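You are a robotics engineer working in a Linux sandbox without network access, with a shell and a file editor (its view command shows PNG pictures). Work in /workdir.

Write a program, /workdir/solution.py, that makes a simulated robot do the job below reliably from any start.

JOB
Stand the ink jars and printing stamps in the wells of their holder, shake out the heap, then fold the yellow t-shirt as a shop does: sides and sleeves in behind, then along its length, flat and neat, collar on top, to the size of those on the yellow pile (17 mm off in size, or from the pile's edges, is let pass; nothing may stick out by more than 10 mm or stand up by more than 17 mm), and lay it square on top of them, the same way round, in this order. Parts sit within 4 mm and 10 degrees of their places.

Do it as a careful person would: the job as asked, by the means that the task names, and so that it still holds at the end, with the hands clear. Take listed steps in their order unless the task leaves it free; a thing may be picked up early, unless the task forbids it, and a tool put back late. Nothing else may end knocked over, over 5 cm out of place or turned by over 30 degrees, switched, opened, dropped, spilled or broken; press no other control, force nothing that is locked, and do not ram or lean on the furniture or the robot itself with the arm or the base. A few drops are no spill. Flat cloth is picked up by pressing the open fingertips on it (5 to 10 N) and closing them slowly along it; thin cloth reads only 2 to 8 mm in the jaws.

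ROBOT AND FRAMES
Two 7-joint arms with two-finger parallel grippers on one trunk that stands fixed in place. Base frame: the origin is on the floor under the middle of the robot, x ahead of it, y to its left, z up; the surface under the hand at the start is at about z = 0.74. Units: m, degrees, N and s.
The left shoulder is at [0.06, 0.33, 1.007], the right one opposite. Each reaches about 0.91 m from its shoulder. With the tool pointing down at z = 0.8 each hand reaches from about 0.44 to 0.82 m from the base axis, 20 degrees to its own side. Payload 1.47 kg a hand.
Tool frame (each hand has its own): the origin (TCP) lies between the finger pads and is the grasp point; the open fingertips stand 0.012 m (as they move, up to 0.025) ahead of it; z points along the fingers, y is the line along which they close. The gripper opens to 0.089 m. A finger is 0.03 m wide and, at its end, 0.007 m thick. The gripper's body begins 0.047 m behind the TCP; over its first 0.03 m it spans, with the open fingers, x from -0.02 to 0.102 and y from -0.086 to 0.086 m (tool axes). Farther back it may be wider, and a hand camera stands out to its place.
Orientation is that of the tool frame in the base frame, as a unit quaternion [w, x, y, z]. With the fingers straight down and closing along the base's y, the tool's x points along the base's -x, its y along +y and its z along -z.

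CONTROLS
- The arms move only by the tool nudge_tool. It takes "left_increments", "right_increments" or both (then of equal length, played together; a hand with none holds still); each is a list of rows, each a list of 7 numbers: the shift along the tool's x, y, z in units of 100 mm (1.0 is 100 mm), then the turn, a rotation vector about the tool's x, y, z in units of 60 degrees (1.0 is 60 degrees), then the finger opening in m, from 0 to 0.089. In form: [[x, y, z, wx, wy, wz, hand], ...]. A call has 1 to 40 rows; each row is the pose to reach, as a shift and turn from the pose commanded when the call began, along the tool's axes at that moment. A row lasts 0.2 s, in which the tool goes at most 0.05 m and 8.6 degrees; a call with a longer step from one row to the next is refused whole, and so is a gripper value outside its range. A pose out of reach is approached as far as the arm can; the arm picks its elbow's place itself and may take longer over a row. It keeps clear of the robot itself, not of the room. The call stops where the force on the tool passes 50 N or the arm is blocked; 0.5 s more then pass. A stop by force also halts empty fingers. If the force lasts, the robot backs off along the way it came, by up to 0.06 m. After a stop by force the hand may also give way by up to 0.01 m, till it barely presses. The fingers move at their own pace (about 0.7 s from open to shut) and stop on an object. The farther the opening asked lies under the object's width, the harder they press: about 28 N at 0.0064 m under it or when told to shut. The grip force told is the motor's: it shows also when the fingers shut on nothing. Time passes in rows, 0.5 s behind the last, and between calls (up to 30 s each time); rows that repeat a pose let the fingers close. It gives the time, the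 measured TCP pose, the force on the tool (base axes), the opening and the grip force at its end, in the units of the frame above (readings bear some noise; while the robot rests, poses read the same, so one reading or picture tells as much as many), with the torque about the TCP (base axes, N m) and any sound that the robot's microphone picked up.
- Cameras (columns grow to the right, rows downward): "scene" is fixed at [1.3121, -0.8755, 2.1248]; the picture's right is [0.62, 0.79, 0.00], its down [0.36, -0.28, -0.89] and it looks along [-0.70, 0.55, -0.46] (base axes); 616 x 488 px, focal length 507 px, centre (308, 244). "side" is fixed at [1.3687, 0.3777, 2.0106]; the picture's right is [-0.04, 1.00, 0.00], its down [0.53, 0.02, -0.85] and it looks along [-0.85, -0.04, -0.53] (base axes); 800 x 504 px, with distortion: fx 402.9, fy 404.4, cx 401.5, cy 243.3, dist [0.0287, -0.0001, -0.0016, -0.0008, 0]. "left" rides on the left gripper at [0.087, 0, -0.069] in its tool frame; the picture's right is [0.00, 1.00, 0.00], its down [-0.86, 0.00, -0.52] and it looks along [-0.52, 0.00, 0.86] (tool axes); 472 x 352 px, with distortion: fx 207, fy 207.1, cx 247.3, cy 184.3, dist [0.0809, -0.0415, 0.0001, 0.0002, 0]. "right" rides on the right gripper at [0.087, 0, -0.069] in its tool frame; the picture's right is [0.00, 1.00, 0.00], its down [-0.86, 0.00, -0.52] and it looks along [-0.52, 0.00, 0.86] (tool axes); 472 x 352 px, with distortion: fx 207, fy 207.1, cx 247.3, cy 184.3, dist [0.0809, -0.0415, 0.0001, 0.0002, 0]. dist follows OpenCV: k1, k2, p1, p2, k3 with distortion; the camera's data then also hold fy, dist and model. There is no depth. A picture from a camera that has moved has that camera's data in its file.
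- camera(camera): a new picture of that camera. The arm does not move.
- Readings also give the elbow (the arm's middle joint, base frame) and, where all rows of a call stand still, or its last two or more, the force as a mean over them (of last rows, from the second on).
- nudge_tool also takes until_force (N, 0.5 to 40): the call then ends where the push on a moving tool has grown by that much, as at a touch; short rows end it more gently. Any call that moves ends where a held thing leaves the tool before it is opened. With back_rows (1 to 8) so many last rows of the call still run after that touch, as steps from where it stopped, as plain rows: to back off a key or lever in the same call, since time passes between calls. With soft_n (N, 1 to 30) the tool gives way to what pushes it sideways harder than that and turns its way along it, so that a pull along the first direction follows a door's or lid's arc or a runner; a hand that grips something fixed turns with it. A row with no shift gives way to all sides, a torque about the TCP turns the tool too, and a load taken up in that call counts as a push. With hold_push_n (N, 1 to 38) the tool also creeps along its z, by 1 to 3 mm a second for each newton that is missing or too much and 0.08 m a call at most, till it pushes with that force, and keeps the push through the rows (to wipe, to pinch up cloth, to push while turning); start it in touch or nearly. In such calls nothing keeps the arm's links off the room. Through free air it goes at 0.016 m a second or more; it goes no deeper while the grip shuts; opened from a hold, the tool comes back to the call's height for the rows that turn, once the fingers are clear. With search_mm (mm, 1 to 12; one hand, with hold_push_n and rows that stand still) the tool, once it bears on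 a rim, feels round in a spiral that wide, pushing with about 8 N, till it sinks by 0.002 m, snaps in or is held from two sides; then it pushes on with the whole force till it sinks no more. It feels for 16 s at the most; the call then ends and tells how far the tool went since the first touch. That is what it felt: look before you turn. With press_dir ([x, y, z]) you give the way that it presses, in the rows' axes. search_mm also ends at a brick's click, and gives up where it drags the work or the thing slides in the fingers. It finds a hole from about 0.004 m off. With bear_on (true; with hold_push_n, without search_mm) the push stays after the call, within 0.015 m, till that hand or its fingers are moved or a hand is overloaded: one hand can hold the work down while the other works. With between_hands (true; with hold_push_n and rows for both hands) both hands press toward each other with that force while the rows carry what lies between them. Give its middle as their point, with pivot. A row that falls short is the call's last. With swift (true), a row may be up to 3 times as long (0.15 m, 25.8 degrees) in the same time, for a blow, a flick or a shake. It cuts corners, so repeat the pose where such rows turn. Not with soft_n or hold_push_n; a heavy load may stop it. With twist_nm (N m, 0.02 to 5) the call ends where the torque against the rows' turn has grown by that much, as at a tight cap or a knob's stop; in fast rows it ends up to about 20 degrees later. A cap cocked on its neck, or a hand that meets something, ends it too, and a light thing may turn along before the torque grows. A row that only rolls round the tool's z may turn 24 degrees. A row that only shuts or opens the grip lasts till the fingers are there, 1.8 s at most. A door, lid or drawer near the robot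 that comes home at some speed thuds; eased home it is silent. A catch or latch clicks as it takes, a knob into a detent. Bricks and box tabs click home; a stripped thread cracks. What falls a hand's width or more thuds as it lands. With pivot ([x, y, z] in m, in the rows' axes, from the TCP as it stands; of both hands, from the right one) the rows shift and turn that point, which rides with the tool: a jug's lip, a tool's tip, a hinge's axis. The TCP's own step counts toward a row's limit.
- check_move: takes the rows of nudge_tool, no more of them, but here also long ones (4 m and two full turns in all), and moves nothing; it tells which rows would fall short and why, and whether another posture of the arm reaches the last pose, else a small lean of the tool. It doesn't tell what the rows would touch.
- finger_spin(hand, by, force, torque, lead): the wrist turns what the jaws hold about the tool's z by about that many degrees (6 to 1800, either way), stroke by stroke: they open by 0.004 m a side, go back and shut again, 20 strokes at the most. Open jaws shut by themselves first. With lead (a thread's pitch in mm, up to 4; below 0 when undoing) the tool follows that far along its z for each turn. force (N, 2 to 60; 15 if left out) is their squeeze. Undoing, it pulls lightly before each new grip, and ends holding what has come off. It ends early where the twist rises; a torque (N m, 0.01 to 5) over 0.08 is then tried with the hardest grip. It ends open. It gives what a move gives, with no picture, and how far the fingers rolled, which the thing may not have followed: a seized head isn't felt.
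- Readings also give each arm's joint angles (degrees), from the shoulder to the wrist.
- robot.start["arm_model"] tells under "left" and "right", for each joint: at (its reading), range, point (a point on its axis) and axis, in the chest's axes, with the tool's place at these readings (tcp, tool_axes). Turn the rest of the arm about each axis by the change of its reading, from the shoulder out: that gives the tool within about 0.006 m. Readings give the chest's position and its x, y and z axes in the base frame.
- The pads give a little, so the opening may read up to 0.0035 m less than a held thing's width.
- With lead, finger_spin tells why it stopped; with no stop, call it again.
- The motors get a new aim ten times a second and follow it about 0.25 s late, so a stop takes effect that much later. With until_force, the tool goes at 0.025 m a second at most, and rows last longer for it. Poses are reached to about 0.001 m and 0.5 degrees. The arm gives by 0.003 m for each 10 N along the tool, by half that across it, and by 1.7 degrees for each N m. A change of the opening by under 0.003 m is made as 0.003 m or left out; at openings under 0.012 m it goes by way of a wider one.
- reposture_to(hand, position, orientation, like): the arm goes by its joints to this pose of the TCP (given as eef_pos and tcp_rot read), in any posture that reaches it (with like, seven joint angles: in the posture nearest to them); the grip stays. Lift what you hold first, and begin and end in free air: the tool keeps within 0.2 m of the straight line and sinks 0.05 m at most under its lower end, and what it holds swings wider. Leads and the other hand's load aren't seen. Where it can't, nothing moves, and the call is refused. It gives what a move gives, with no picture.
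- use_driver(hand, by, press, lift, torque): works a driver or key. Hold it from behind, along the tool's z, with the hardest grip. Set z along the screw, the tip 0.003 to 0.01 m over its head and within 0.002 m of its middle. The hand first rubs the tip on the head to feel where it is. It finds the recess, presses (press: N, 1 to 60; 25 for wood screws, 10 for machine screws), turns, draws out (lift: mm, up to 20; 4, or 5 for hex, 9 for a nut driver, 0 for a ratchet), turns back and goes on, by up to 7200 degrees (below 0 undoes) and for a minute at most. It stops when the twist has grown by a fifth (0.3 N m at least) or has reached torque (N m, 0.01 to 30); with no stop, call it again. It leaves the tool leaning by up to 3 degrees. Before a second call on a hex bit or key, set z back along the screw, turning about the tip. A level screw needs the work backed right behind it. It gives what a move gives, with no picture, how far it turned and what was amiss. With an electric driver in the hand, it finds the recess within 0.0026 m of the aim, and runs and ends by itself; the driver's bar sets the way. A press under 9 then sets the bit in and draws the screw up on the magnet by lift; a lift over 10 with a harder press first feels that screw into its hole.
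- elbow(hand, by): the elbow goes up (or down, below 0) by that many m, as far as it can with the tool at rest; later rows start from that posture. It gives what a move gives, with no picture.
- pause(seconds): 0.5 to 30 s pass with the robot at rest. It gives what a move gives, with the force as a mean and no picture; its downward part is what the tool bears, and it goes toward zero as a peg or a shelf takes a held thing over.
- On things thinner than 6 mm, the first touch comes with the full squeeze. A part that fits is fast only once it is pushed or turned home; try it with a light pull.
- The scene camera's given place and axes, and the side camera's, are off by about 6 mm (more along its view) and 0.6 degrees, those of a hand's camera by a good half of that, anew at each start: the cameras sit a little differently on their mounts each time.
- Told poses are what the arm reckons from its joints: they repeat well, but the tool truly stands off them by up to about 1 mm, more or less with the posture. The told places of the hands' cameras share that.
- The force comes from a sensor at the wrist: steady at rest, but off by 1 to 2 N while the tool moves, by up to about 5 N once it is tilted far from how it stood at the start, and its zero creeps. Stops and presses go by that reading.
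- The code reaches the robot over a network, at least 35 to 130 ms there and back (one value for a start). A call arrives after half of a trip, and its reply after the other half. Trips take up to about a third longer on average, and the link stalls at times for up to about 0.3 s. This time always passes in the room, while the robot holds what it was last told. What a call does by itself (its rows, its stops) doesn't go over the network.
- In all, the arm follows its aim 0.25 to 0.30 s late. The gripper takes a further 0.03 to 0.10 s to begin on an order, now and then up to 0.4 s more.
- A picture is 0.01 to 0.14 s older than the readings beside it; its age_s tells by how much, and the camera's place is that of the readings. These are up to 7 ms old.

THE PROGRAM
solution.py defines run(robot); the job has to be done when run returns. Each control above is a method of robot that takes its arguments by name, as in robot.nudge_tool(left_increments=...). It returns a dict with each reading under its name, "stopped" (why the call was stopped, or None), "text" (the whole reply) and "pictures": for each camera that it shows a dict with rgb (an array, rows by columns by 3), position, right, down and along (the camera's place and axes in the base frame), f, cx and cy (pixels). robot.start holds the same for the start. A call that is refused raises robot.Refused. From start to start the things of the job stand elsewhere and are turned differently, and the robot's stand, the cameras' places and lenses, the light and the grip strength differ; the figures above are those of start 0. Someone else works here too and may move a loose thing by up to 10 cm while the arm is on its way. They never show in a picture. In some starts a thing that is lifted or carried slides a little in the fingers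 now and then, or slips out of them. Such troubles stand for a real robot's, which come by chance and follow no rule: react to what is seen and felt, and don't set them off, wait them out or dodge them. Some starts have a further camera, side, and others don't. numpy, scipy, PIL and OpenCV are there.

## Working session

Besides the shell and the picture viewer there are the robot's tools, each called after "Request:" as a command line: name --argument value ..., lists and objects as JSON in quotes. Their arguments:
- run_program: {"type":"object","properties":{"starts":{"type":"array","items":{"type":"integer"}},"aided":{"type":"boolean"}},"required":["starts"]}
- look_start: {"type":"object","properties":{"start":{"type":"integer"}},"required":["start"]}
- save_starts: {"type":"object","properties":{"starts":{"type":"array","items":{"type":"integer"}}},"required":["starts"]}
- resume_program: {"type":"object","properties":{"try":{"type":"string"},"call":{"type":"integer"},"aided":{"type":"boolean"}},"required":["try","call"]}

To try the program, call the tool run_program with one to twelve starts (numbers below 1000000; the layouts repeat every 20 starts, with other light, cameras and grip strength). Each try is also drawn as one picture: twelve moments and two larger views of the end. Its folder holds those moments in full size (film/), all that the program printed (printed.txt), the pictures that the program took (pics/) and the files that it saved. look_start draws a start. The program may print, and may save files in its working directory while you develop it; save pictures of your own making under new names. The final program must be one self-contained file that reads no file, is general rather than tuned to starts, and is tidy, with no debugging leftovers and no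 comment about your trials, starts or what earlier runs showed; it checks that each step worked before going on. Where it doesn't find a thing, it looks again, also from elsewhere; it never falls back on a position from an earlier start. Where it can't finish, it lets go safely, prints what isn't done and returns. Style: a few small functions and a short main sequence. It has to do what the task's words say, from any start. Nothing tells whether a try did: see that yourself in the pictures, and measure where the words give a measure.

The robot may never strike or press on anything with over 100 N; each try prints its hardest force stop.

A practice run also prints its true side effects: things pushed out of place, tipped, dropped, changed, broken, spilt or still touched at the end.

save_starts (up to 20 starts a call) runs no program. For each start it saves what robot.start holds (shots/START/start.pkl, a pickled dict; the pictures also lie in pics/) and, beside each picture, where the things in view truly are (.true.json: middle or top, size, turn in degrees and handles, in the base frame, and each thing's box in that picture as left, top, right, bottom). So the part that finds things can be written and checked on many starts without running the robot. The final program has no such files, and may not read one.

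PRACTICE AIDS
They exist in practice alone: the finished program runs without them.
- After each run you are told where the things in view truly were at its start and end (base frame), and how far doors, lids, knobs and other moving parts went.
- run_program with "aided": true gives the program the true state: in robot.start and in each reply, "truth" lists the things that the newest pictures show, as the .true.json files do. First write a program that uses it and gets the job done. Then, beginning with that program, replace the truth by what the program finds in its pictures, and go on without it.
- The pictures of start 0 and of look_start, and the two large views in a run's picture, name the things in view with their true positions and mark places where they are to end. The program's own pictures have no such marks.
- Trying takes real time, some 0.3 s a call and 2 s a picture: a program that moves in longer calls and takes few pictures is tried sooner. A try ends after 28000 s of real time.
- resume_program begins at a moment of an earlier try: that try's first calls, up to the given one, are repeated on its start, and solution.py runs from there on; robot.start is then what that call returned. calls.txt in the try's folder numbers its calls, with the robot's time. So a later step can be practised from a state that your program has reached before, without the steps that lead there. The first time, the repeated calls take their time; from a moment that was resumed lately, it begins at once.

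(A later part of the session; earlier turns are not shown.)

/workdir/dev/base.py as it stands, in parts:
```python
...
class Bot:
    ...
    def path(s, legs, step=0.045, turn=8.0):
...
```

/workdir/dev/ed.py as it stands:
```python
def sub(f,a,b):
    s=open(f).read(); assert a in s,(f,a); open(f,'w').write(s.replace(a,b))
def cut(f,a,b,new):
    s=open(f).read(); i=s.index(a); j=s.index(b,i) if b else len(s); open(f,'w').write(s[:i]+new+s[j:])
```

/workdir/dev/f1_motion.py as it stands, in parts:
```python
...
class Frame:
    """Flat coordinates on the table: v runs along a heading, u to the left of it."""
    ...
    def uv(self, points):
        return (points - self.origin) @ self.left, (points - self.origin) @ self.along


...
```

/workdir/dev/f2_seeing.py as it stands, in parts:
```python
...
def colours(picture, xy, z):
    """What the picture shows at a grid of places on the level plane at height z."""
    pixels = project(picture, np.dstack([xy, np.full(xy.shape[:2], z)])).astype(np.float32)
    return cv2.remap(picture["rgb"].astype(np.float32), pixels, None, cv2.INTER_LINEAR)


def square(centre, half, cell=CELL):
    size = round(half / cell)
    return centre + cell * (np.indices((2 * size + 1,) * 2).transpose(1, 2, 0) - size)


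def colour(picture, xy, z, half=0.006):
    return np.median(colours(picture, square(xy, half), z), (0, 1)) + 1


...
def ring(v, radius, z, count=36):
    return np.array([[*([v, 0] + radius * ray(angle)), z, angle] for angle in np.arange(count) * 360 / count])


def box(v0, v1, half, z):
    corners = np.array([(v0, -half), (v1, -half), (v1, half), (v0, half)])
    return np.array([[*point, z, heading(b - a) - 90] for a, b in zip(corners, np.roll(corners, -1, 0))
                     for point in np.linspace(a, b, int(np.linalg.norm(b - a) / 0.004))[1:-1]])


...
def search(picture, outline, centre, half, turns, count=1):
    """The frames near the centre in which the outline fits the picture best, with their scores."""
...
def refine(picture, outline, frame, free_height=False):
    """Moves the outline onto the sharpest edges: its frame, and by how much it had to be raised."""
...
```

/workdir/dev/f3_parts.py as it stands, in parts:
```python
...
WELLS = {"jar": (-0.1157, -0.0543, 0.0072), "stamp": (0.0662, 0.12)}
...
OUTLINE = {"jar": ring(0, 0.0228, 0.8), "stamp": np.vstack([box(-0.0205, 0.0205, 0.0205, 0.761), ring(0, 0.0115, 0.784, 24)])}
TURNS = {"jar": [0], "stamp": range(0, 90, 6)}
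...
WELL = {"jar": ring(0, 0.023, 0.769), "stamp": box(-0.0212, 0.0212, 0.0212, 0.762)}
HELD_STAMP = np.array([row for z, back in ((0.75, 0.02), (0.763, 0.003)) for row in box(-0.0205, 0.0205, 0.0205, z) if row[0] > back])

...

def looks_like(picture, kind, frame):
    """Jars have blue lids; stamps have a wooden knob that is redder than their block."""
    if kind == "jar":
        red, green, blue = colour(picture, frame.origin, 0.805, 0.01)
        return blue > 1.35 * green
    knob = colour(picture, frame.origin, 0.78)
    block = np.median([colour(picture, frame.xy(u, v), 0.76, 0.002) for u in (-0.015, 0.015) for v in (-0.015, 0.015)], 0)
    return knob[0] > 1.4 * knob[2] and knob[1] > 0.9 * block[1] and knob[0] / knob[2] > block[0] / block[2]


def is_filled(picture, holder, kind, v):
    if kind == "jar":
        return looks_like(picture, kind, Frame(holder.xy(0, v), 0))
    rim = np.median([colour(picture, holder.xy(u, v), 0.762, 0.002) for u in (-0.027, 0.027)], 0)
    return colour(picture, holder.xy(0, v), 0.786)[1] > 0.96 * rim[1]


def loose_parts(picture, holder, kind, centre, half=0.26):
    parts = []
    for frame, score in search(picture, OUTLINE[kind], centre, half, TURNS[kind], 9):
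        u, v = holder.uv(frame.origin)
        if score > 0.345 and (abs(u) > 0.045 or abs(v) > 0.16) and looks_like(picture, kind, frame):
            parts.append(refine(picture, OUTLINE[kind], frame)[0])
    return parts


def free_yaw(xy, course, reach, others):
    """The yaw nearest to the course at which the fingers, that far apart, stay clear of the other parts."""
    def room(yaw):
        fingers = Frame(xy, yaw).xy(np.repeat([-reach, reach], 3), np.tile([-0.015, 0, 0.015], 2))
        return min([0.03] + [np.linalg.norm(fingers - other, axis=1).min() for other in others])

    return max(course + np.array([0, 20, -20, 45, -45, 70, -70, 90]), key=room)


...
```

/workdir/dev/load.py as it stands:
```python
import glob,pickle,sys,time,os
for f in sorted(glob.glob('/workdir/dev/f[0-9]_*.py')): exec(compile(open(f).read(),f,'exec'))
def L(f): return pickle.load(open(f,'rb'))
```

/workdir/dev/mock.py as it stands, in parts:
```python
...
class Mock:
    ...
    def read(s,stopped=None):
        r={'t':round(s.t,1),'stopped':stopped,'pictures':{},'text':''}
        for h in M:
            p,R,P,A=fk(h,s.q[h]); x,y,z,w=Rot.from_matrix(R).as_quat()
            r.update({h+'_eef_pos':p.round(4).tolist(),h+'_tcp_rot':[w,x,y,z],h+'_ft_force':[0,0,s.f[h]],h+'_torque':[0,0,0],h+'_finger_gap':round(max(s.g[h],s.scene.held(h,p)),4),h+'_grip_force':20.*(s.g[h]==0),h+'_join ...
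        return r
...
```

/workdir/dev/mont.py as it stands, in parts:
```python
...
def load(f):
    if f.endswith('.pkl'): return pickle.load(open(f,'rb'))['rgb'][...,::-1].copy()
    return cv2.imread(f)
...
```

View /tmp/p.png

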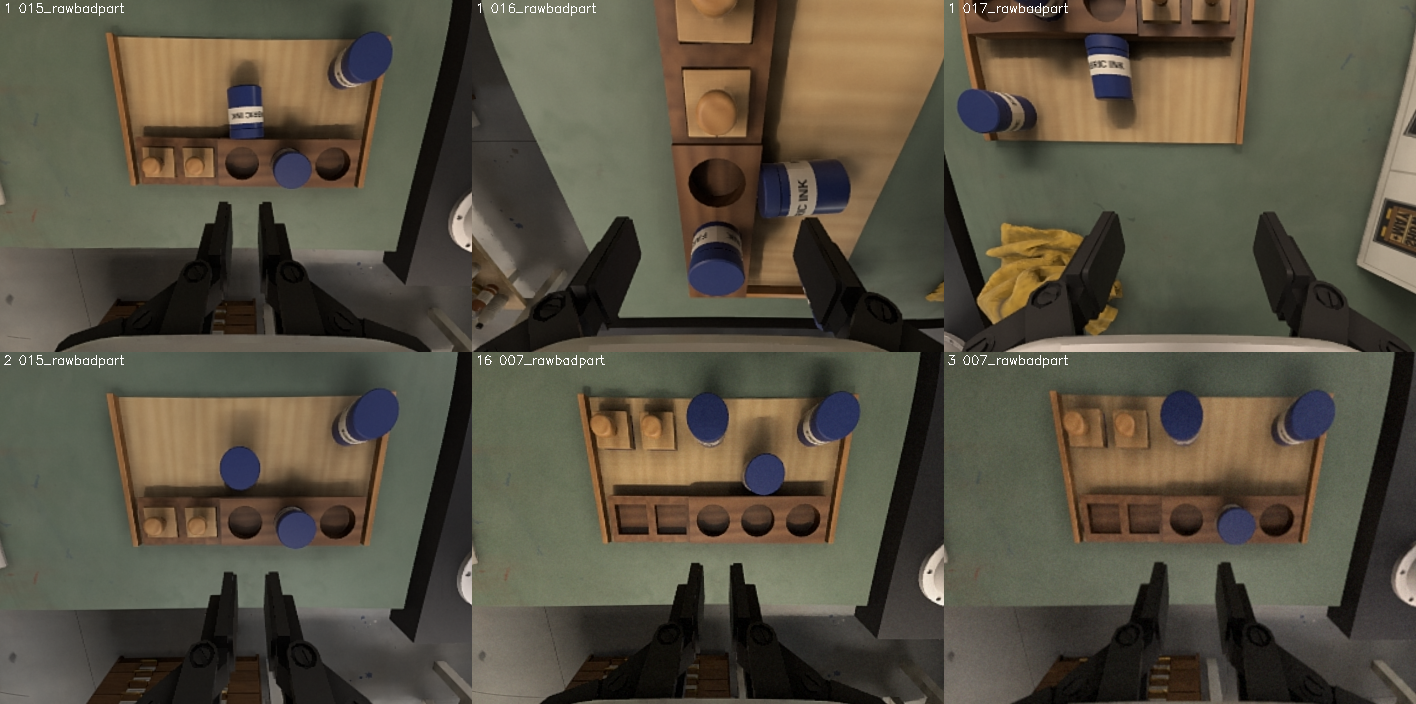

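```bash
cd /workdir; cat > /tmp/a.py <<'E'
exec(open('/workdir/dev/load.py').read())
T=[]
for f in sorted(glob.glob('/workdir/runs/016_start1/shot_*part.pkl'))[-22:]:
    p=L(f); b=[q for q in p.get('all') or [] if q.get('tilt',0)>20]
    if not b or len(T)>=6: continue
    c=np.array(b[0]['centre'][:2]); 
    if np.linalg.norm(p['position'][:2]-c)>0.08: continue
    xy=square(c,0.05,0.0004); im=colours(p,xy,0.785); T.append((im*1.3).clip(0,255).astype(np.uint8)[...,::-1]); print(f[-22:],b[0]['centre'],b[0]['yaw'],p['position'].round(3))
    fr=Frame(c,b[0]['yaw']-90); vs=np.arange(-.034,.0341,.002); pr=colours(p,fr.xy(*np.meshgrid(np.linspace(-.006,.006,5),vs)),0.789).mean(1); print(pr[:,2].round().astype(int).tolist()); 
cv2.imwrite('/tmp/p.png',np.hstack(T))
E
python3 /tmp/a.py | head -6
```

```text
hot_018_rawbadpart.pkl [0.446, 0.175, 0.767] -174.0 [0.408 0.244 0.908]
[0, 0, 0, 0, 0, 0, 0, 0, 0, 0, 0, 0, 0, 0, 0, 0, 0, 0, 0, 0, 0, 0, 0, 0, 0, 0, 0, 0, 0, 0, 0, 0, 0, 0, 0]
hot_022_rawbadpart.pkl [0.446, 0.175, 0.767] -173.0 [0.439 0.18  1.037]
[41, 43, 44, 59, 78, 80, 80, 80, 80, 81, 81, 81, 79, 77, 167, 174, 173, 126, 132, 114, 153, 175, 183, 94, 79, 80, 70, 86, 88, 88, 88, 84, 23, 6, 20]
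hot_024_rawbadpart.pkl [0.446, 0.173, 0.767] -175.0 [0.439 0.191 1.037]
[44, 43, 46, 63, 86, 86, 86, 86, 86, 86, 86, 87, 86, 79, 168, 185, 183, 141, 141, 122, 154, 187, 197, 92, 86, 87, 68, 91, 95, 95, 95, 91, 32, 7, 4]
```

View /tmp/p.png

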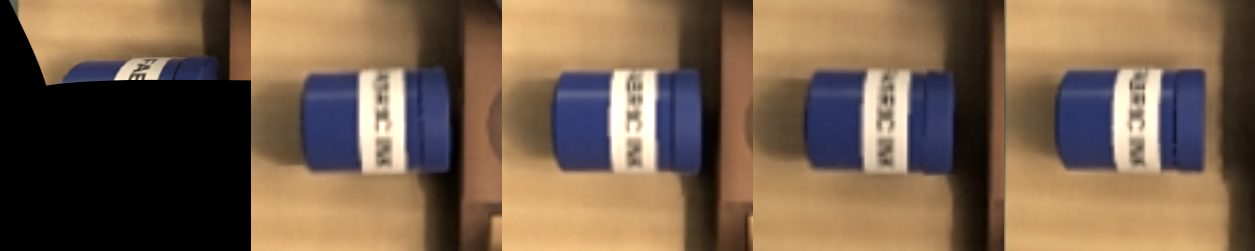

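```bash
cd /workdir/dev; cat > /tmp/e.py <<'E'
import sys; sys.path.insert(0,'/workdir/dev')
from ed import *
f='f3_parts.py'
sub(f,'''HELD_STAMP =''','''TOP = {"jar": ring(0, 0.0228, 0.81), "stamp": ring(0, 0.0115, 0.788, 24)}
LYING_JAR = np.vstack([box(-0.03, 0.03, 0.0225, 0.775), [(v, u, 0.788, 0) for v in (-0.007, 0.011, 0.018) for u in np.linspace(-0.012, 0.012, 9)]])
FREE_SPOT = np.array([0.66, 0.0])
HELD_STAMP =''')
cut(f,'def looks_like','def is_filled','''def is_blue(picture, xy, z, half):
    red, green, blue = colour(picture, xy, z, half)
    return blue > 1.35 * green


def looks_like(picture, kind, frame):
    """Jars have blue lids; stamps have a wooden knob that is redder than their block."""
    if kind == "jar":
        return is_blue(picture, frame.origin, 0.805, 0.01)
    knob = colour(picture, frame.origin, 0.78)
    block = np.median([colour(picture, frame.xy(u, v), 0.76, 0.002) for u in (-0.015, 0.015) for v in (-0.015, 0.015)], 0)
    return knob[0] > 1.4 * knob[2] and knob[1] > 0.9 * block[1] and knob[0] / knob[2] > block[0] / block[2]


''')
cut(f,'def loose_parts','def free_yaw','''def loose_parts(picture, holder, kind):
    """The parts that stand on the board beside the holder."""
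    parts = []
    for frame, score in search(picture, OUTLINE[kind], holder.xy(-0.058, 0), 0.22, TURNS[kind], 9):
        u, v = holder.uv(frame.origin)
        if score > 0.345 and -0.14 < u < -0.05 and abs(v) < 0.16 and looks_like(picture, kind, frame):
            parts.append(refine(picture, OUTLINE[kind], frame)[0])
    return parts


def stray_part(picture, kind, centre, half, known):
    """A part that is none of the known ones: its frame and whether it lies on its side, or None."""
    def unknown(outline, turns):
        return [frame for frame, score in search(picture, outline, centre, half, turns, 9)
                if score > 0.3 and all(np.linalg.norm(frame.origin - other) > 0.03 for other in known)]

    if kind == "jar":
        for frame in unknown(LYING_JAR, range(0, 360, 8)):
            if [is_blue(picture, frame.xy(0, v), 0.785, 0.003) for v in (-0.02, 0.002, 0.022)] == [True, False, True]:
                return frame, True
    return next(((frame, False) for frame in unknown(TOP[kind], [0]) if looks_like(picture, kind, frame)), None)


''')
E
python3 /tmp/e.py; cat > /tmp/a.py <<'E'
exec(open('/workdir/dev/load.py').read())
import random
fs=sorted(glob.glob('/workdir/runs/016_start1/shot_*badpart.pkl'))[:14]+sum([sorted(glob.glob('/workdir/runs/013_start%d/shot_*part.pkl'%s)) for s in (12,15,17)],[])+sorted(glob.glob('/workdir/runs/017_start*/shot_*part.pkl'))[::6]
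for f in fs:
    p=L(f)
    if p['position'][2]<1.0 or not p.get('all'): continue
    parts=[q for q in p['all'] if q['name'][-3:] in('jar','amp')]; bad=[q for q in parts if q['tilt']>10]
    if len(parts)<5: continue
    known=[np.array(q['centre'][:2]) for q in parts if q['tilt']<=10]; out=[]
    for kind in WELLS:
        r=stray_part(p,kind,np.array([.44,.19]),.26,known); out.append(r and (r[0].origin.round(3).tolist(),r[0].course,r[1]))
    sc=[(round(s,2),fr.origin.round(3).tolist()) for fr,s in search(p,TOP['stamp'],np.array([.44,.19]),.26,[0],7) if all(np.linalg.norm(fr.origin-k)>.03 for k in known)][:2]
    print(f[14:].replace('start','').replace('/shot','')[:11],[(q['centre'][:2],q['yaw']) for q in bad],out,str(sc).replace('np.float64',''))
E
python3 /tmp/a.py | sed 's/, /,/g' | head -44
```

```text
016_1_015_r [([0.443,0.18],-174.0)] [([0.442,0.182],96,True),None] [((0.52),[0.374,0.404]),((0.51),[0.514,0.402])]
016_1_017_r [([0.446,0.175],-174.0)] [([0.448,0.176],88,True),([0.346,0.226],0,False)] [((0.48),[0.444,0.156]),((0.39),[0.64,-0.004])]
016_1_022_r [([0.446,0.175],-173.0)] [([0.444,0.176],88,True),None] [((0.47),[0.218,-0.056]),((0.47),[0.45,0.156])]
016_1_024_r [([0.446,0.173],-175.0)] [([0.444,0.174],88,True),None] [((0.49),[0.66,0.428]),((0.48),[0.45,0.154])]
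016_1_026_r [([0.447,0.165],-176.0)] [([0.448,0.166],88,True),([0.38,-0.034],0,False)] [((0.53),[0.444,0.148]),((0.38),[0.638,-0.002])]
016_1_028_r [([0.447,0.165],-176.0)] [([0.444,0.166],88,True),([0.298,0.22],0,False)] [((0.47),[0.562,0.372]),((0.46),[0.446,0.146])]
016_1_030_r [([0.447,0.165],-176.0)] [([0.446,0.166],88,True),([0.342,-0.016],0,False)] [((0.46),[0.45,0.146]),((0.42),[0.22,-0.03])]
013_12_007_ [] [None,None] [((0.48),[0.66,0.432]),((0.43),[0.316,0.312])]
013_12_009_ [] [None,None] [((0.53),[0.588,0.398]),((0.44),[0.268,0.418])]
013_12_011_ [] [None,None] [((0.56),[0.324,0.4]),((0.47),[0.552,0.404])]
013_12_013_ [([0.559,0.245],-90.0)] [None,([0.564,0.244],0,False)] [((0.49),[0.328,0.398]),((0.46),[0.554,0.4])]
013_12_015_ [([0.508,0.243],-91.0),([0.559,0.242],-91.0)] [None,([0.564,0.242],0,False)] [((0.55),[0.564,0.242]),((0.5),[0.506,0.248])]
013_12_017_ [([0.508,0.243],-91.0),([0.559,0.242],-91.0)] [None,([0.508,0.248],0,False)] [((0.55),[0.508,0.248]),((0.54),[0.6,0.412])]
013_12_019_ [([0.508,0.243],-91.0),([0.559,0.242],-91.0)] [None,([0.506,0.25],0,False)] [((0.54),[0.506,0.25]),((0.51),[0.59,0.394])]
013_15_007_ [] [None,None] [((0.44),[0.338,0.232]),((0.44),[0.524,0.062])]
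013_15_009_ [([0.556,0.248],-91.0)] [None,([0.28,-0.046],0,False)] [((0.53),[0.312,-0.054]),((0.44),[0.564,0.25])]
013_15_011_ [([0.556,0.248],-91.0)] [None,([0.57,0.252],0,False)] [((0.46),[0.57,0.252]),((0.42),[0.332,0.232])]
013_15_013_ [([0.556,0.247],-92.0)] [None,([0.566,0.25],0,False)] [((0.48),[0.498,0.312]),((0.48),[0.566,0.25])]
013_15_015_ [([0.556,0.247],-92.0)] [None,None] [((0.53),[0.574,0.414]),((0.46),[0.352,0.316])]
013_15_017_ [([0.557,0.247],-92.0)] [None,None] [((0.46),[0.524,0.314]),((0.45),[0.602,0.428])]
013_17_007_ [] [None,None] [((0.47),[0.358,0.06]),((0.47),[0.552,0.234])]
013_17_009_ [] [None,None] [((0.49),[0.508,0.232]),((0.42),[0.328,0.234])]
013_17_011_ [([0.562,0.245],-93.0)] [None,None] [((0.47),[0.38,0.308]),((0.44),[0.496,0.31])]
013_17_013_ [([0.563,0.245],-93.0)] [None,None] [((0.53),[0.554,0.41]),((0.47),[0.46,0.248])]
013_17_015_ [([0.563,0.245],-93.0)] [None,None] [((0.52),[0.616,0.434]),((0.48),[0.57,0.246])]
013_17_017_ [([0.563,0.245],-93.0)] [None,([0.57,0.246],0,False)] [((0.58),[0.6,0.42]),((0.44),[0.36,0.312])]
017_0_007_r [] [None,([0.282,-0.012],0,False)] [((0.46),[0.282,-0.012]),((0.45),[0.268,-0.05])]
017_0_013_r [] [None,None] [((0.46),[0.312,-0.042]),((0.43),[0.494,0.068])]
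017_1_017_r [] [None,([0.366,-0.024],0,False)] [((0.5),[0.27,-0.048]),((0.46),[0.366,-0.024])]
017_10_012_ [] [None,None] [((0.51),[0.562,0.412]),((0.49),[0.332,0.406])]
017_16_017_ [] [None,([0.34,0.234],0,False)] [((0.49),[0.612,0.43]),((0.42),[0.34,0.234])]
017_17_010_ [] [None,None] [((0.48),[0.556,0.232]),((0.48),[0.324,-0.044])]
017_2_017_r [] [None,([0.416,0.22],0,False)] [((0.5),[0.512,0.44]),((0.45),[0.412,0.32])]
017_3_010_r [] [None,None] [((0.5),[0.384,0.31]),((0.47),[0.322,0.414])]
017_4_007_r [] [None,None] [((0.43),[0.22,0.298]),((0.42),[0.286,-0.028])]
017_4_013_r [] [None,None] [((0.46),[0.314,-0.034]),((0.43),[0.38,0.07])]
017_7_007_r [] [None,None] [((0.46),[0.348,0.056]),((0.44),[0.266,-0.058])]
017_7_013_r [] [None,None] [((0.45),[0.196,0.298]),((0.45),[0.302,-0.062])]
```

```bash
cd /workdir/dev; wc -l f*.py d0_dev.py e14.py; cat f1_motion.py f2_seeing.py
```

```text
  199 f1_motion.py
  128 f2_seeing.py
  195 f3_parts.py
  143 f4_cloth.py
  194 f5_shirt.py
  130 f6_pile.py
   46 f7_main.py
   79 d0_dev.py
   22 e14.py
 1136 total
"""Seats the ink jars and stamps, shakes out and folds the yellow t-shirt, and lays it on the pile."""
from contextlib import suppress

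import cv2
import numpy as np
from scipy.ndimage import gaussian_filter1d, map_coordinates
from scipy.optimize import least_squares, minimize
from scipy.spatial.transform import Rotation
from scipy.stats import theilslopes

TABLE = 0.74
OPEN = 0.089
HANDS = ("left", "right")
SIDE = {"left": 1, "right": -1}
SHOULDER = {"left": np.array([0.06, 0.33, 1.007]), "right": np.array([0.06, -0.33, 1.007])}
PARKED = {"left": np.array([0.36, 0.4, 1.0]), "right": np.array([0.42, -0.45, 1.0])}


class Trouble(Exception):
    """A step did not go as planned."""


# ---------------------------------------------------------------- geometry

def unit(v):
    return np.asarray(v, float) / np.linalg.norm(v)


def ray(degrees):
    return np.array([np.cos(np.radians(degrees)), np.sin(np.radians(degrees))])


def heading(v):
    return float(np.degrees(np.arctan2(v[1], v[0])))


def wrap(angle, span=360):
    return (angle + span / 2) % span - span / 2


def at(xy, z):
    return np.array([xy[0], xy[1], z], float)


class Frame:
    """Flat coordinates on the table: v runs along a heading, u to the left of it."""

    def __init__(self, origin, course):
        self.origin, self.course = np.asarray(origin, float), course
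        self.along, self.left = ray(course), ray(course + 90)

    def xy(self, u, v):
        return self.origin + np.multiply.outer(u, self.left) + np.multiply.outer(v, self.along)

    def uv(self, points):
        return (points - self.origin) @ self.left, (points - self.origin) @ self.along


def outward(hand, point):
    """Heading from the hand's shoulder to a point."""
    return heading(np.asarray(point)[:2] - SHOULDER[hand][:2])


def nearest_yaw(hand, point, yaw, span=360):
    """The yaw, give or take whole spans, that is farthest from the wrist's end stops."""
    return outward(hand, point) + wrap(yaw - outward(hand, point), span)


# ---------------------------------------------------------------- motion
# A hand's pose is a dict: tip (the lowest point of the fingers, under their middle), yaw (the
# heading of its camera side), lean (degrees by which the fingers swing along x and y) and grip.

def tool_rotation(yaw, lean):
    return Rotation.from_rotvec([lean[1], -lean[0], 0], degrees=True) * Rotation.from_euler("xz", [180, yaw], degrees=True)


def tip_offset(rotation, grip):
    """From the TCP to the tip."""
    axes = rotation.as_matrix()
    length = np.sqrt(0.055 ** 2 - max(grip / 2 - 0.009, 0) ** 2) - 0.03
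    return axes[:, 2] * length - [0, 0, 0.013 * abs(axes[2, 0]) + (grip / 2 + 0.005) * abs(axes[2, 1])]


def lean_to_reach(hand, tip, lean=(0, 0), favoured=(0, 0)):
    """The wanted lean, with as much added outwards or inwards (or towards a favoured way) as the arm needs to reach the tip."""
    leans = np.asarray(lean) + np.outer(np.arange(0, 70, 0.25), [1, -1]).reshape(-1, 1) * unit(ray(outward(hand, tip)) + favoured)
    tilt = np.radians(np.linalg.norm(leans, axis=1, keepdims=True))
    fingers = np.hstack([np.radians(leans) * np.sinc(tilt / np.pi), -np.cos(tilt)])
    wrist = tip - 0.271 * fingers - SHOULDER[hand]
    span = np.hypot((wrist * fingers).sum(1), np.linalg.norm(np.cross(wrist, fingers), axis=1) - 0.076)
    return leans[np.argmin(np.abs(span - span.clip(0.17, 0.632)))]


class Arms:
    def __init__(self, robot):
        self.robot = robot
        self.state = robot.start
        self.grip = {hand: self.felt_grip(hand) for hand in HANDS}
        self.camera_shift = {hand: np.zeros(3) for hand in HANDS}

    def felt_grip(self, hand):
        return 0.0 if self.state[hand + "_grip_force"] > 5 else min(OPEN, self.gap(hand))

    def gap(self, hand):
        return self.state[hand + "_finger_gap"]

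    def force(self, hand):
        return np.array(self.state[hand + "_ft_force"], float)

    def tcp(self, hand):
        return np.array(self.state[hand + "_eef_pos"], float), Rotation.from_quat(np.roll(self.state[hand + "_tcp_rot"], -1))

    def pose(self, hand):
        position, rotation = self.tcp(hand)
        fingers = rotation.apply([0, 0, 1])
        lean = ray(heading(fingers)) * np.degrees(np.arctan2(np.hypot(*fingers[:2]), -fingers[2]))
        yaw = heading((rotation.inv() * tool_rotation(0, lean)).apply([1, 0, 0]))
        wound = outward(hand, position) + SIDE[hand] * self.state[hand + "_joint angles"][6]
        return dict(tip=position + tip_offset(rotation, self.grip[hand]), yaw=wound + wrap(yaw - wound), lean=lean, grip=self.grip[hand])

    def plan(self, legs, step, turn):
        """Rows of (TCP, rotation, grip) for each hand. A leg maps hands to the parts of their poses that change."""
        now = {hand: self.pose(hand) for leg in legs for hand in leg if hand in HANDS}
        rows = {hand: [] for hand in now}
        for leg in legs:
            goal = {hand: {key: np.asarray(value, float) for key, value in {**now[hand], **leg.get(hand, {})}.items()} for hand in now}

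            def between(hand, share):
                tip, yaw, lean, grip = (now[hand][key] + share * (goal[hand][key] - now[hand][key]) for key in ("tip", "yaw", "lean", "grip"))
                rotation = tool_rotation(np.clip(yaw, outward(hand, tip) - 146, outward(hand, tip) + 146), lean_to_reach(hand, tip, lean))
                return tip - tip_offset(rotation, grip), rotation, float(np.clip(grip, 0, OPEN))

            shares = np.linspace(0, 1, 13)
            cost = np.full(12, leg.get("rows", 1) / 12.01)
            for hand in now:
                path = [between(hand, share) for share in shares]
                cost = np.maximum(cost, [max(np.linalg.norm(b[0] - a[0]) / leg.get("step", step), np.degrees((a[1].inv() * b[1]).magnitude()) / turn)
                                         for a, b in zip(path, path[1:])])
            total = np.append(0, np.cumsum(cost))
            for share in np.interp(np.linspace(0, total[-1], int(np.ceil(total[-1])) + 1)[1:], total, shares):
                for hand in now:
                    rows[hand].append(between(hand, share))
            now = goal
        return rows

    def send(self, rows, **options):
        """Plays the rows; each call's rows count from where the tools then are, and long steps are split."""
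        limit = 3 if options.get("swift") else 1
        while any(rows.values()):
            start = {hand: self.tcp(hand) for hand in rows}
            last, tables = dict(start), {hand: [] for hand in rows}
            while all(rows.values()) and all(len(table) < 40 for table in tables.values()):
                size = max(max(np.linalg.norm(rows[hand][0][0] - last[hand][0]) / 0.049, np.degrees((last[hand][1].inv() * rows[hand][0][1]).magnitude()) / 8.4) for hand in rows)
                share = 1 / np.ceil(max(size / limit, 1))
                for hand, (origin, axes) in start.items():
                    (position, rotation), (goal, turned, grip) = last[hand][:2], rows[hand].pop(0) if share == 1 else rows[hand][0]
                    last[hand] = position + share * (goal - position), rotation * Rotation.from_rotvec(share * (rotation.inv() * turned).as_rotvec()), grip
                    tables[hand].append([*axes.inv().apply(last[hand][0] - origin) * 10, *(axes.inv() * last[hand][1]).as_rotvec(degrees=True) / 60, grip])
            self.state = self.robot.nudge_tool(**{hand + "_increments": np.array(table).tolist() for hand, table in tables.items()}, **options)
            stopped = self.state["stopped"]
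            short = any(np.linalg.norm(self.tcp(hand)[0] - last[hand][0]) > 0.012 for hand in rows)
            for hand in rows:
                self.grip[hand] = last[hand][2] if not (stopped or short) else self.felt_grip(hand)
            if stopped and "until_force" in options and "changed by" in stopped:
                return True
            if stopped or short:
                raise Trouble(stopped or "an arm fell short of its goal")
        return False

    def go(self, hand, tip, yaw, lean=(0, 0), shoulder=20):
        """Takes the empty hand through free air to a pose, with its elbow up and a little outwards."""
        rotation = tool_rotation(yaw, lean_to_reach(hand, np.asarray(tip, float), lean))
        inward = -SIDE[hand] * outward(hand, tip)
        posture = [inward - 25, shoulder, 25, 120, -10, 50, wrap(SIDE[hand] * yaw + inward)]
        try:
            self.state = self.robot.reposture_to(hand=hand, position=(tip - tip_offset(rotation, self.grip[hand])).tolist(),
                                                 orientation=np.roll(rotation.as_quat(), 1).tolist(), like=posture)
        except self.robot.Refused as refusal:
            raise Trouble(f"the {hand} arm found no way: {refusal}")

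    def move(self, *legs, step=0.044, turn=7.5, **options):
        return self.send(self.plan(legs, step, turn), **options)

    def rise(self, height):
        """The leg that takes the hands up to that height, if they are lower. The left one leans away from under the right arm."""
        tips = {hand: self.pose(hand)["tip"] for hand in HANDS}
        leg = {hand: dict(tip=at(tip, height)) for hand, tip in tips.items() if tip[2] < height}
        if "left" in leg and tips["left"][1] < -0.1:
            leg["left"]["lean"] = 28 * ray(outward("left", tips["left"]))
        return leg

    def park(self, hand):
        if np.linalg.norm(self.pose(hand)["tip"] - PARKED[hand]) > 0.02:
            self.go(hand, PARKED[hand], 0, shoulder=-20)

    def picture(self, hand):
        picture = dict(self.robot.camera(camera=hand)["pictures"][hand])
        picture["position"] = picture["position"] + self.tcp(hand)[1].apply(self.camera_shift[hand])
        return picture

# ---------------------------------------------------------------- seeing

CORNER, CELL, CELLS = np.array([0.1, -0.95]), 0.002, (420, 680)


def project(picture, points):
    """Pixels (column, row) of points in the base frame."""
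    offset = np.asarray(points, float) - picture["position"]
    depth = np.maximum(offset @ picture["along"], 1e-3)
    x, y = offset @ picture["right"] / depth, offset @ picture["down"] / depth
    k1, k2, p1, p2, k3 = picture.get("dist", np.zeros(5))
    r2 = np.minimum(x * x + y * y, 2.4)
    radial = 1 + k1 * r2 + k2 * r2 ** 2 + k3 * r2 ** 3
    return np.stack([picture["cx"] + picture["f"] * (x * radial + 2 * p1 * x * y + p2 * (r2 + 2 * x * x)),
                     picture["cy"] + picture.get("fy", picture["f"]) * (y * radial + p1 * (r2 + 2 * y * y) + 2 * p2 * x * y)], -1)


def colours(picture, xy, z):
    """What the picture shows at a grid of places on the level plane at height z."""
    pixels = project(picture, np.dstack([xy, np.full(xy.shape[:2], z)])).astype(np.float32)
    return cv2.remap(picture["rgb"].astype(np.float32), pixels, None, cv2.INTER_LINEAR)


def square(centre, half, cell=CELL):
    size = round(half / cell)
    return centre + cell * (np.indices((2 * size + 1,) * 2).transpose(1, 2, 0) - size)


def colour(picture, xy, z, half=0.006):
    return np.median(colours(picture, square(xy, half), z), (0, 1)) + 1


class Patch:
    """A yellow patch as seen from above."""

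    def __init__(self, mask):
        mask = mask.astype(np.uint8)
        rim = max(cv2.findContours(mask, cv2.RETR_EXTERNAL, cv2.CHAIN_APPROX_NONE)[0], key=len)
        cv2.drawContours(mask, [rim], 0, 1, -1)
        self.rim = (CORNER + CELL * rim[:, 0, ::-1]).astype(np.float32)
        self.points = CORNER + CELL * np.argwhere(mask)
        self.centre, self.area = self.points.mean(0), len(self.points) * CELL ** 2
        inside, outside = (cv2.distanceTransform(m, cv2.DIST_L2, 5) for m in (mask, 1 - mask))
        self.field = cv2.GaussianBlur(np.where(mask, 0.5 - inside, outside - 0.5).astype(np.float32), (0, 0), 1) * CELL

    def distance(self, points):
        """How far the points lie outside the patch."""
        return map_coordinates(self.field, ((np.atleast_2d(points) - CORNER) / CELL).T, order=1, mode="nearest")

    def sides(self, frame, rows):
        """The least and the greatest u in each of these rows of the frame."""
        u, v = frame.uv(self.points)
        return np.array([(u[abs(v - row) < 0.003].min(initial=1), u[abs(v - row) < 0.003].max(initial=-1)) for row in rows]).T

    def ends(self, frame, columns):
        """The least and the greatest v in each of these columns of the frame."""
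        return self.sides(Frame(frame.origin, frame.course - 90), -np.asarray(columns))


def yellow_patches(picture, z):
    view = colours(picture, CORNER + CELL * np.indices(CELLS).transpose(1, 2, 0), z)
    red, green, blue = cv2.GaussianBlur(view, (0, 0), 0.8).transpose(2, 0, 1)
    yellow = (red - blue > 0.42 * red + 4) & (green > 0.55 * red) & (green - blue > 0.35 * green)
    if yellow.any():
        yellow &= red - blue > 0.42 * np.median((red - blue)[yellow])
    count, labels, stats, _ = cv2.connectedComponentsWithStats(cv2.morphologyEx(yellow.astype(np.uint8), cv2.MORPH_OPEN, np.ones((3, 3))))
    return [Patch(labels == k) for k in range(1, count) if stats[k, 4] * CELL ** 2 > 0.012]


# Rigid things are found by their edges. An outline has rows of (v, u, z, heading of the edge's normal).

def ring(v, radius, z, count=36):
    return np.array([[*([v, 0] + radius * ray(angle)), z, angle] for angle in np.arange(count) * 360 / count])


def box(v0, v1, half, z):
    corners = np.array([(v0, -half), (v1, -half), (v1, half), (v0, half)])
    return np.array([[*point, z, heading(b - a) - 90] for a, b in zip(corners, np.roll(corners, -1, 0))
                     for point in np.linspace(a, b, int(np.linalg.norm(b - a) / 0.004))[1:-1]])


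def edge_field(picture, xy, z):
    """For each place of a grid, the edge there as a complex number: twice its normal's heading, and its strength up to 1."""
    view = cv2.GaussianBlur(np.log(colours(picture, xy, z) + 10), (0, 0), 0.35)
    field = (((np.gradient(view, axis=0) + 1j * np.gradient(view, axis=1)) / CELL) ** 2).sum(2)
    return field / np.sqrt(abs(field) + 1) / (np.sqrt(abs(field)) + 60)


def search(picture, outline, centre, half, turns, count=1):
    """The frames near the centre in which the outline fits the picture best, with their scores."""
    xy = square(centre, half)
    fields = {z: np.fft.fft2(edge_field(picture, xy, z)) for z in set(outline[:, 2])}
    scores = []
    for turn in turns:
        total = 0
        for z, field in fields.items():
            rows = outline[outline[:, 2] == z]
            kernel = np.zeros(field.shape, complex)
            np.add.at(kernel, tuple(np.round(Frame((0, 0), turn).xy(rows[:, 1], rows[:, 0]) / CELL).astype(int).T), np.exp(2j * np.radians(rows[:, 3] + turn)))
            total = total + field * np.fft.fft2(kernel).conj()
        scores.append(np.fft.ifft2(total).real / len(outline))
    best, turn = np.max(scores, 0), np.argmax(scores, 0)
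    found = []
    for _ in range(count):
        peak = np.unravel_index(best.argmax(), best.shape)
        found.append((Frame(xy[peak], turns[turn[peak]]), best[peak]))
        best[np.linalg.norm(xy - xy[peak], axis=2) < 0.03] = -1
    return found


def refine(picture, outline, frame, free_height=False):
    """Moves the outline onto the sharpest edges: its frame, and by how much it had to be raised."""
    image = cv2.GaussianBlur(np.log(picture["rgb"].astype(np.float32) + 10), (0, 0), 0.7)
    sides = outline[:, :2] + np.multiply.outer([-0.0008, 0.0008], ray(outline[:, 3]).T)

    def moved(change):
        return Frame(frame.origin + change[:2] / 1000, frame.course + change[2]), change[3:].sum() / 1000

    def misfit(change):
        there, raised = moved(change)
        pixels = project(picture, np.dstack([there.xy(sides[..., 1], sides[..., 0]), np.tile(outline[:, 2] + raised, (2, 1))]))
        step = np.linalg.norm([np.diff(map_coordinates(image[..., k], pixels.T[::-1], order=1, mode="nearest"))[:, 0] for k in range(3)], axis=0)
        return -np.mean(step / (step + 0.2))

    size = 4 if free_height else 3
    start = min((np.array([x, y, 0, 0][:size], float) for x in range(-3, 4) for y in range(-3, 4)), key=misfit)
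    return moved(minimize(misfit, start, method="Nelder-Mead", options=dict(initial_simplex=start + np.eye(size + 1, size) * 1.5, xatol=0.05, fatol=1e-4)).x)
```

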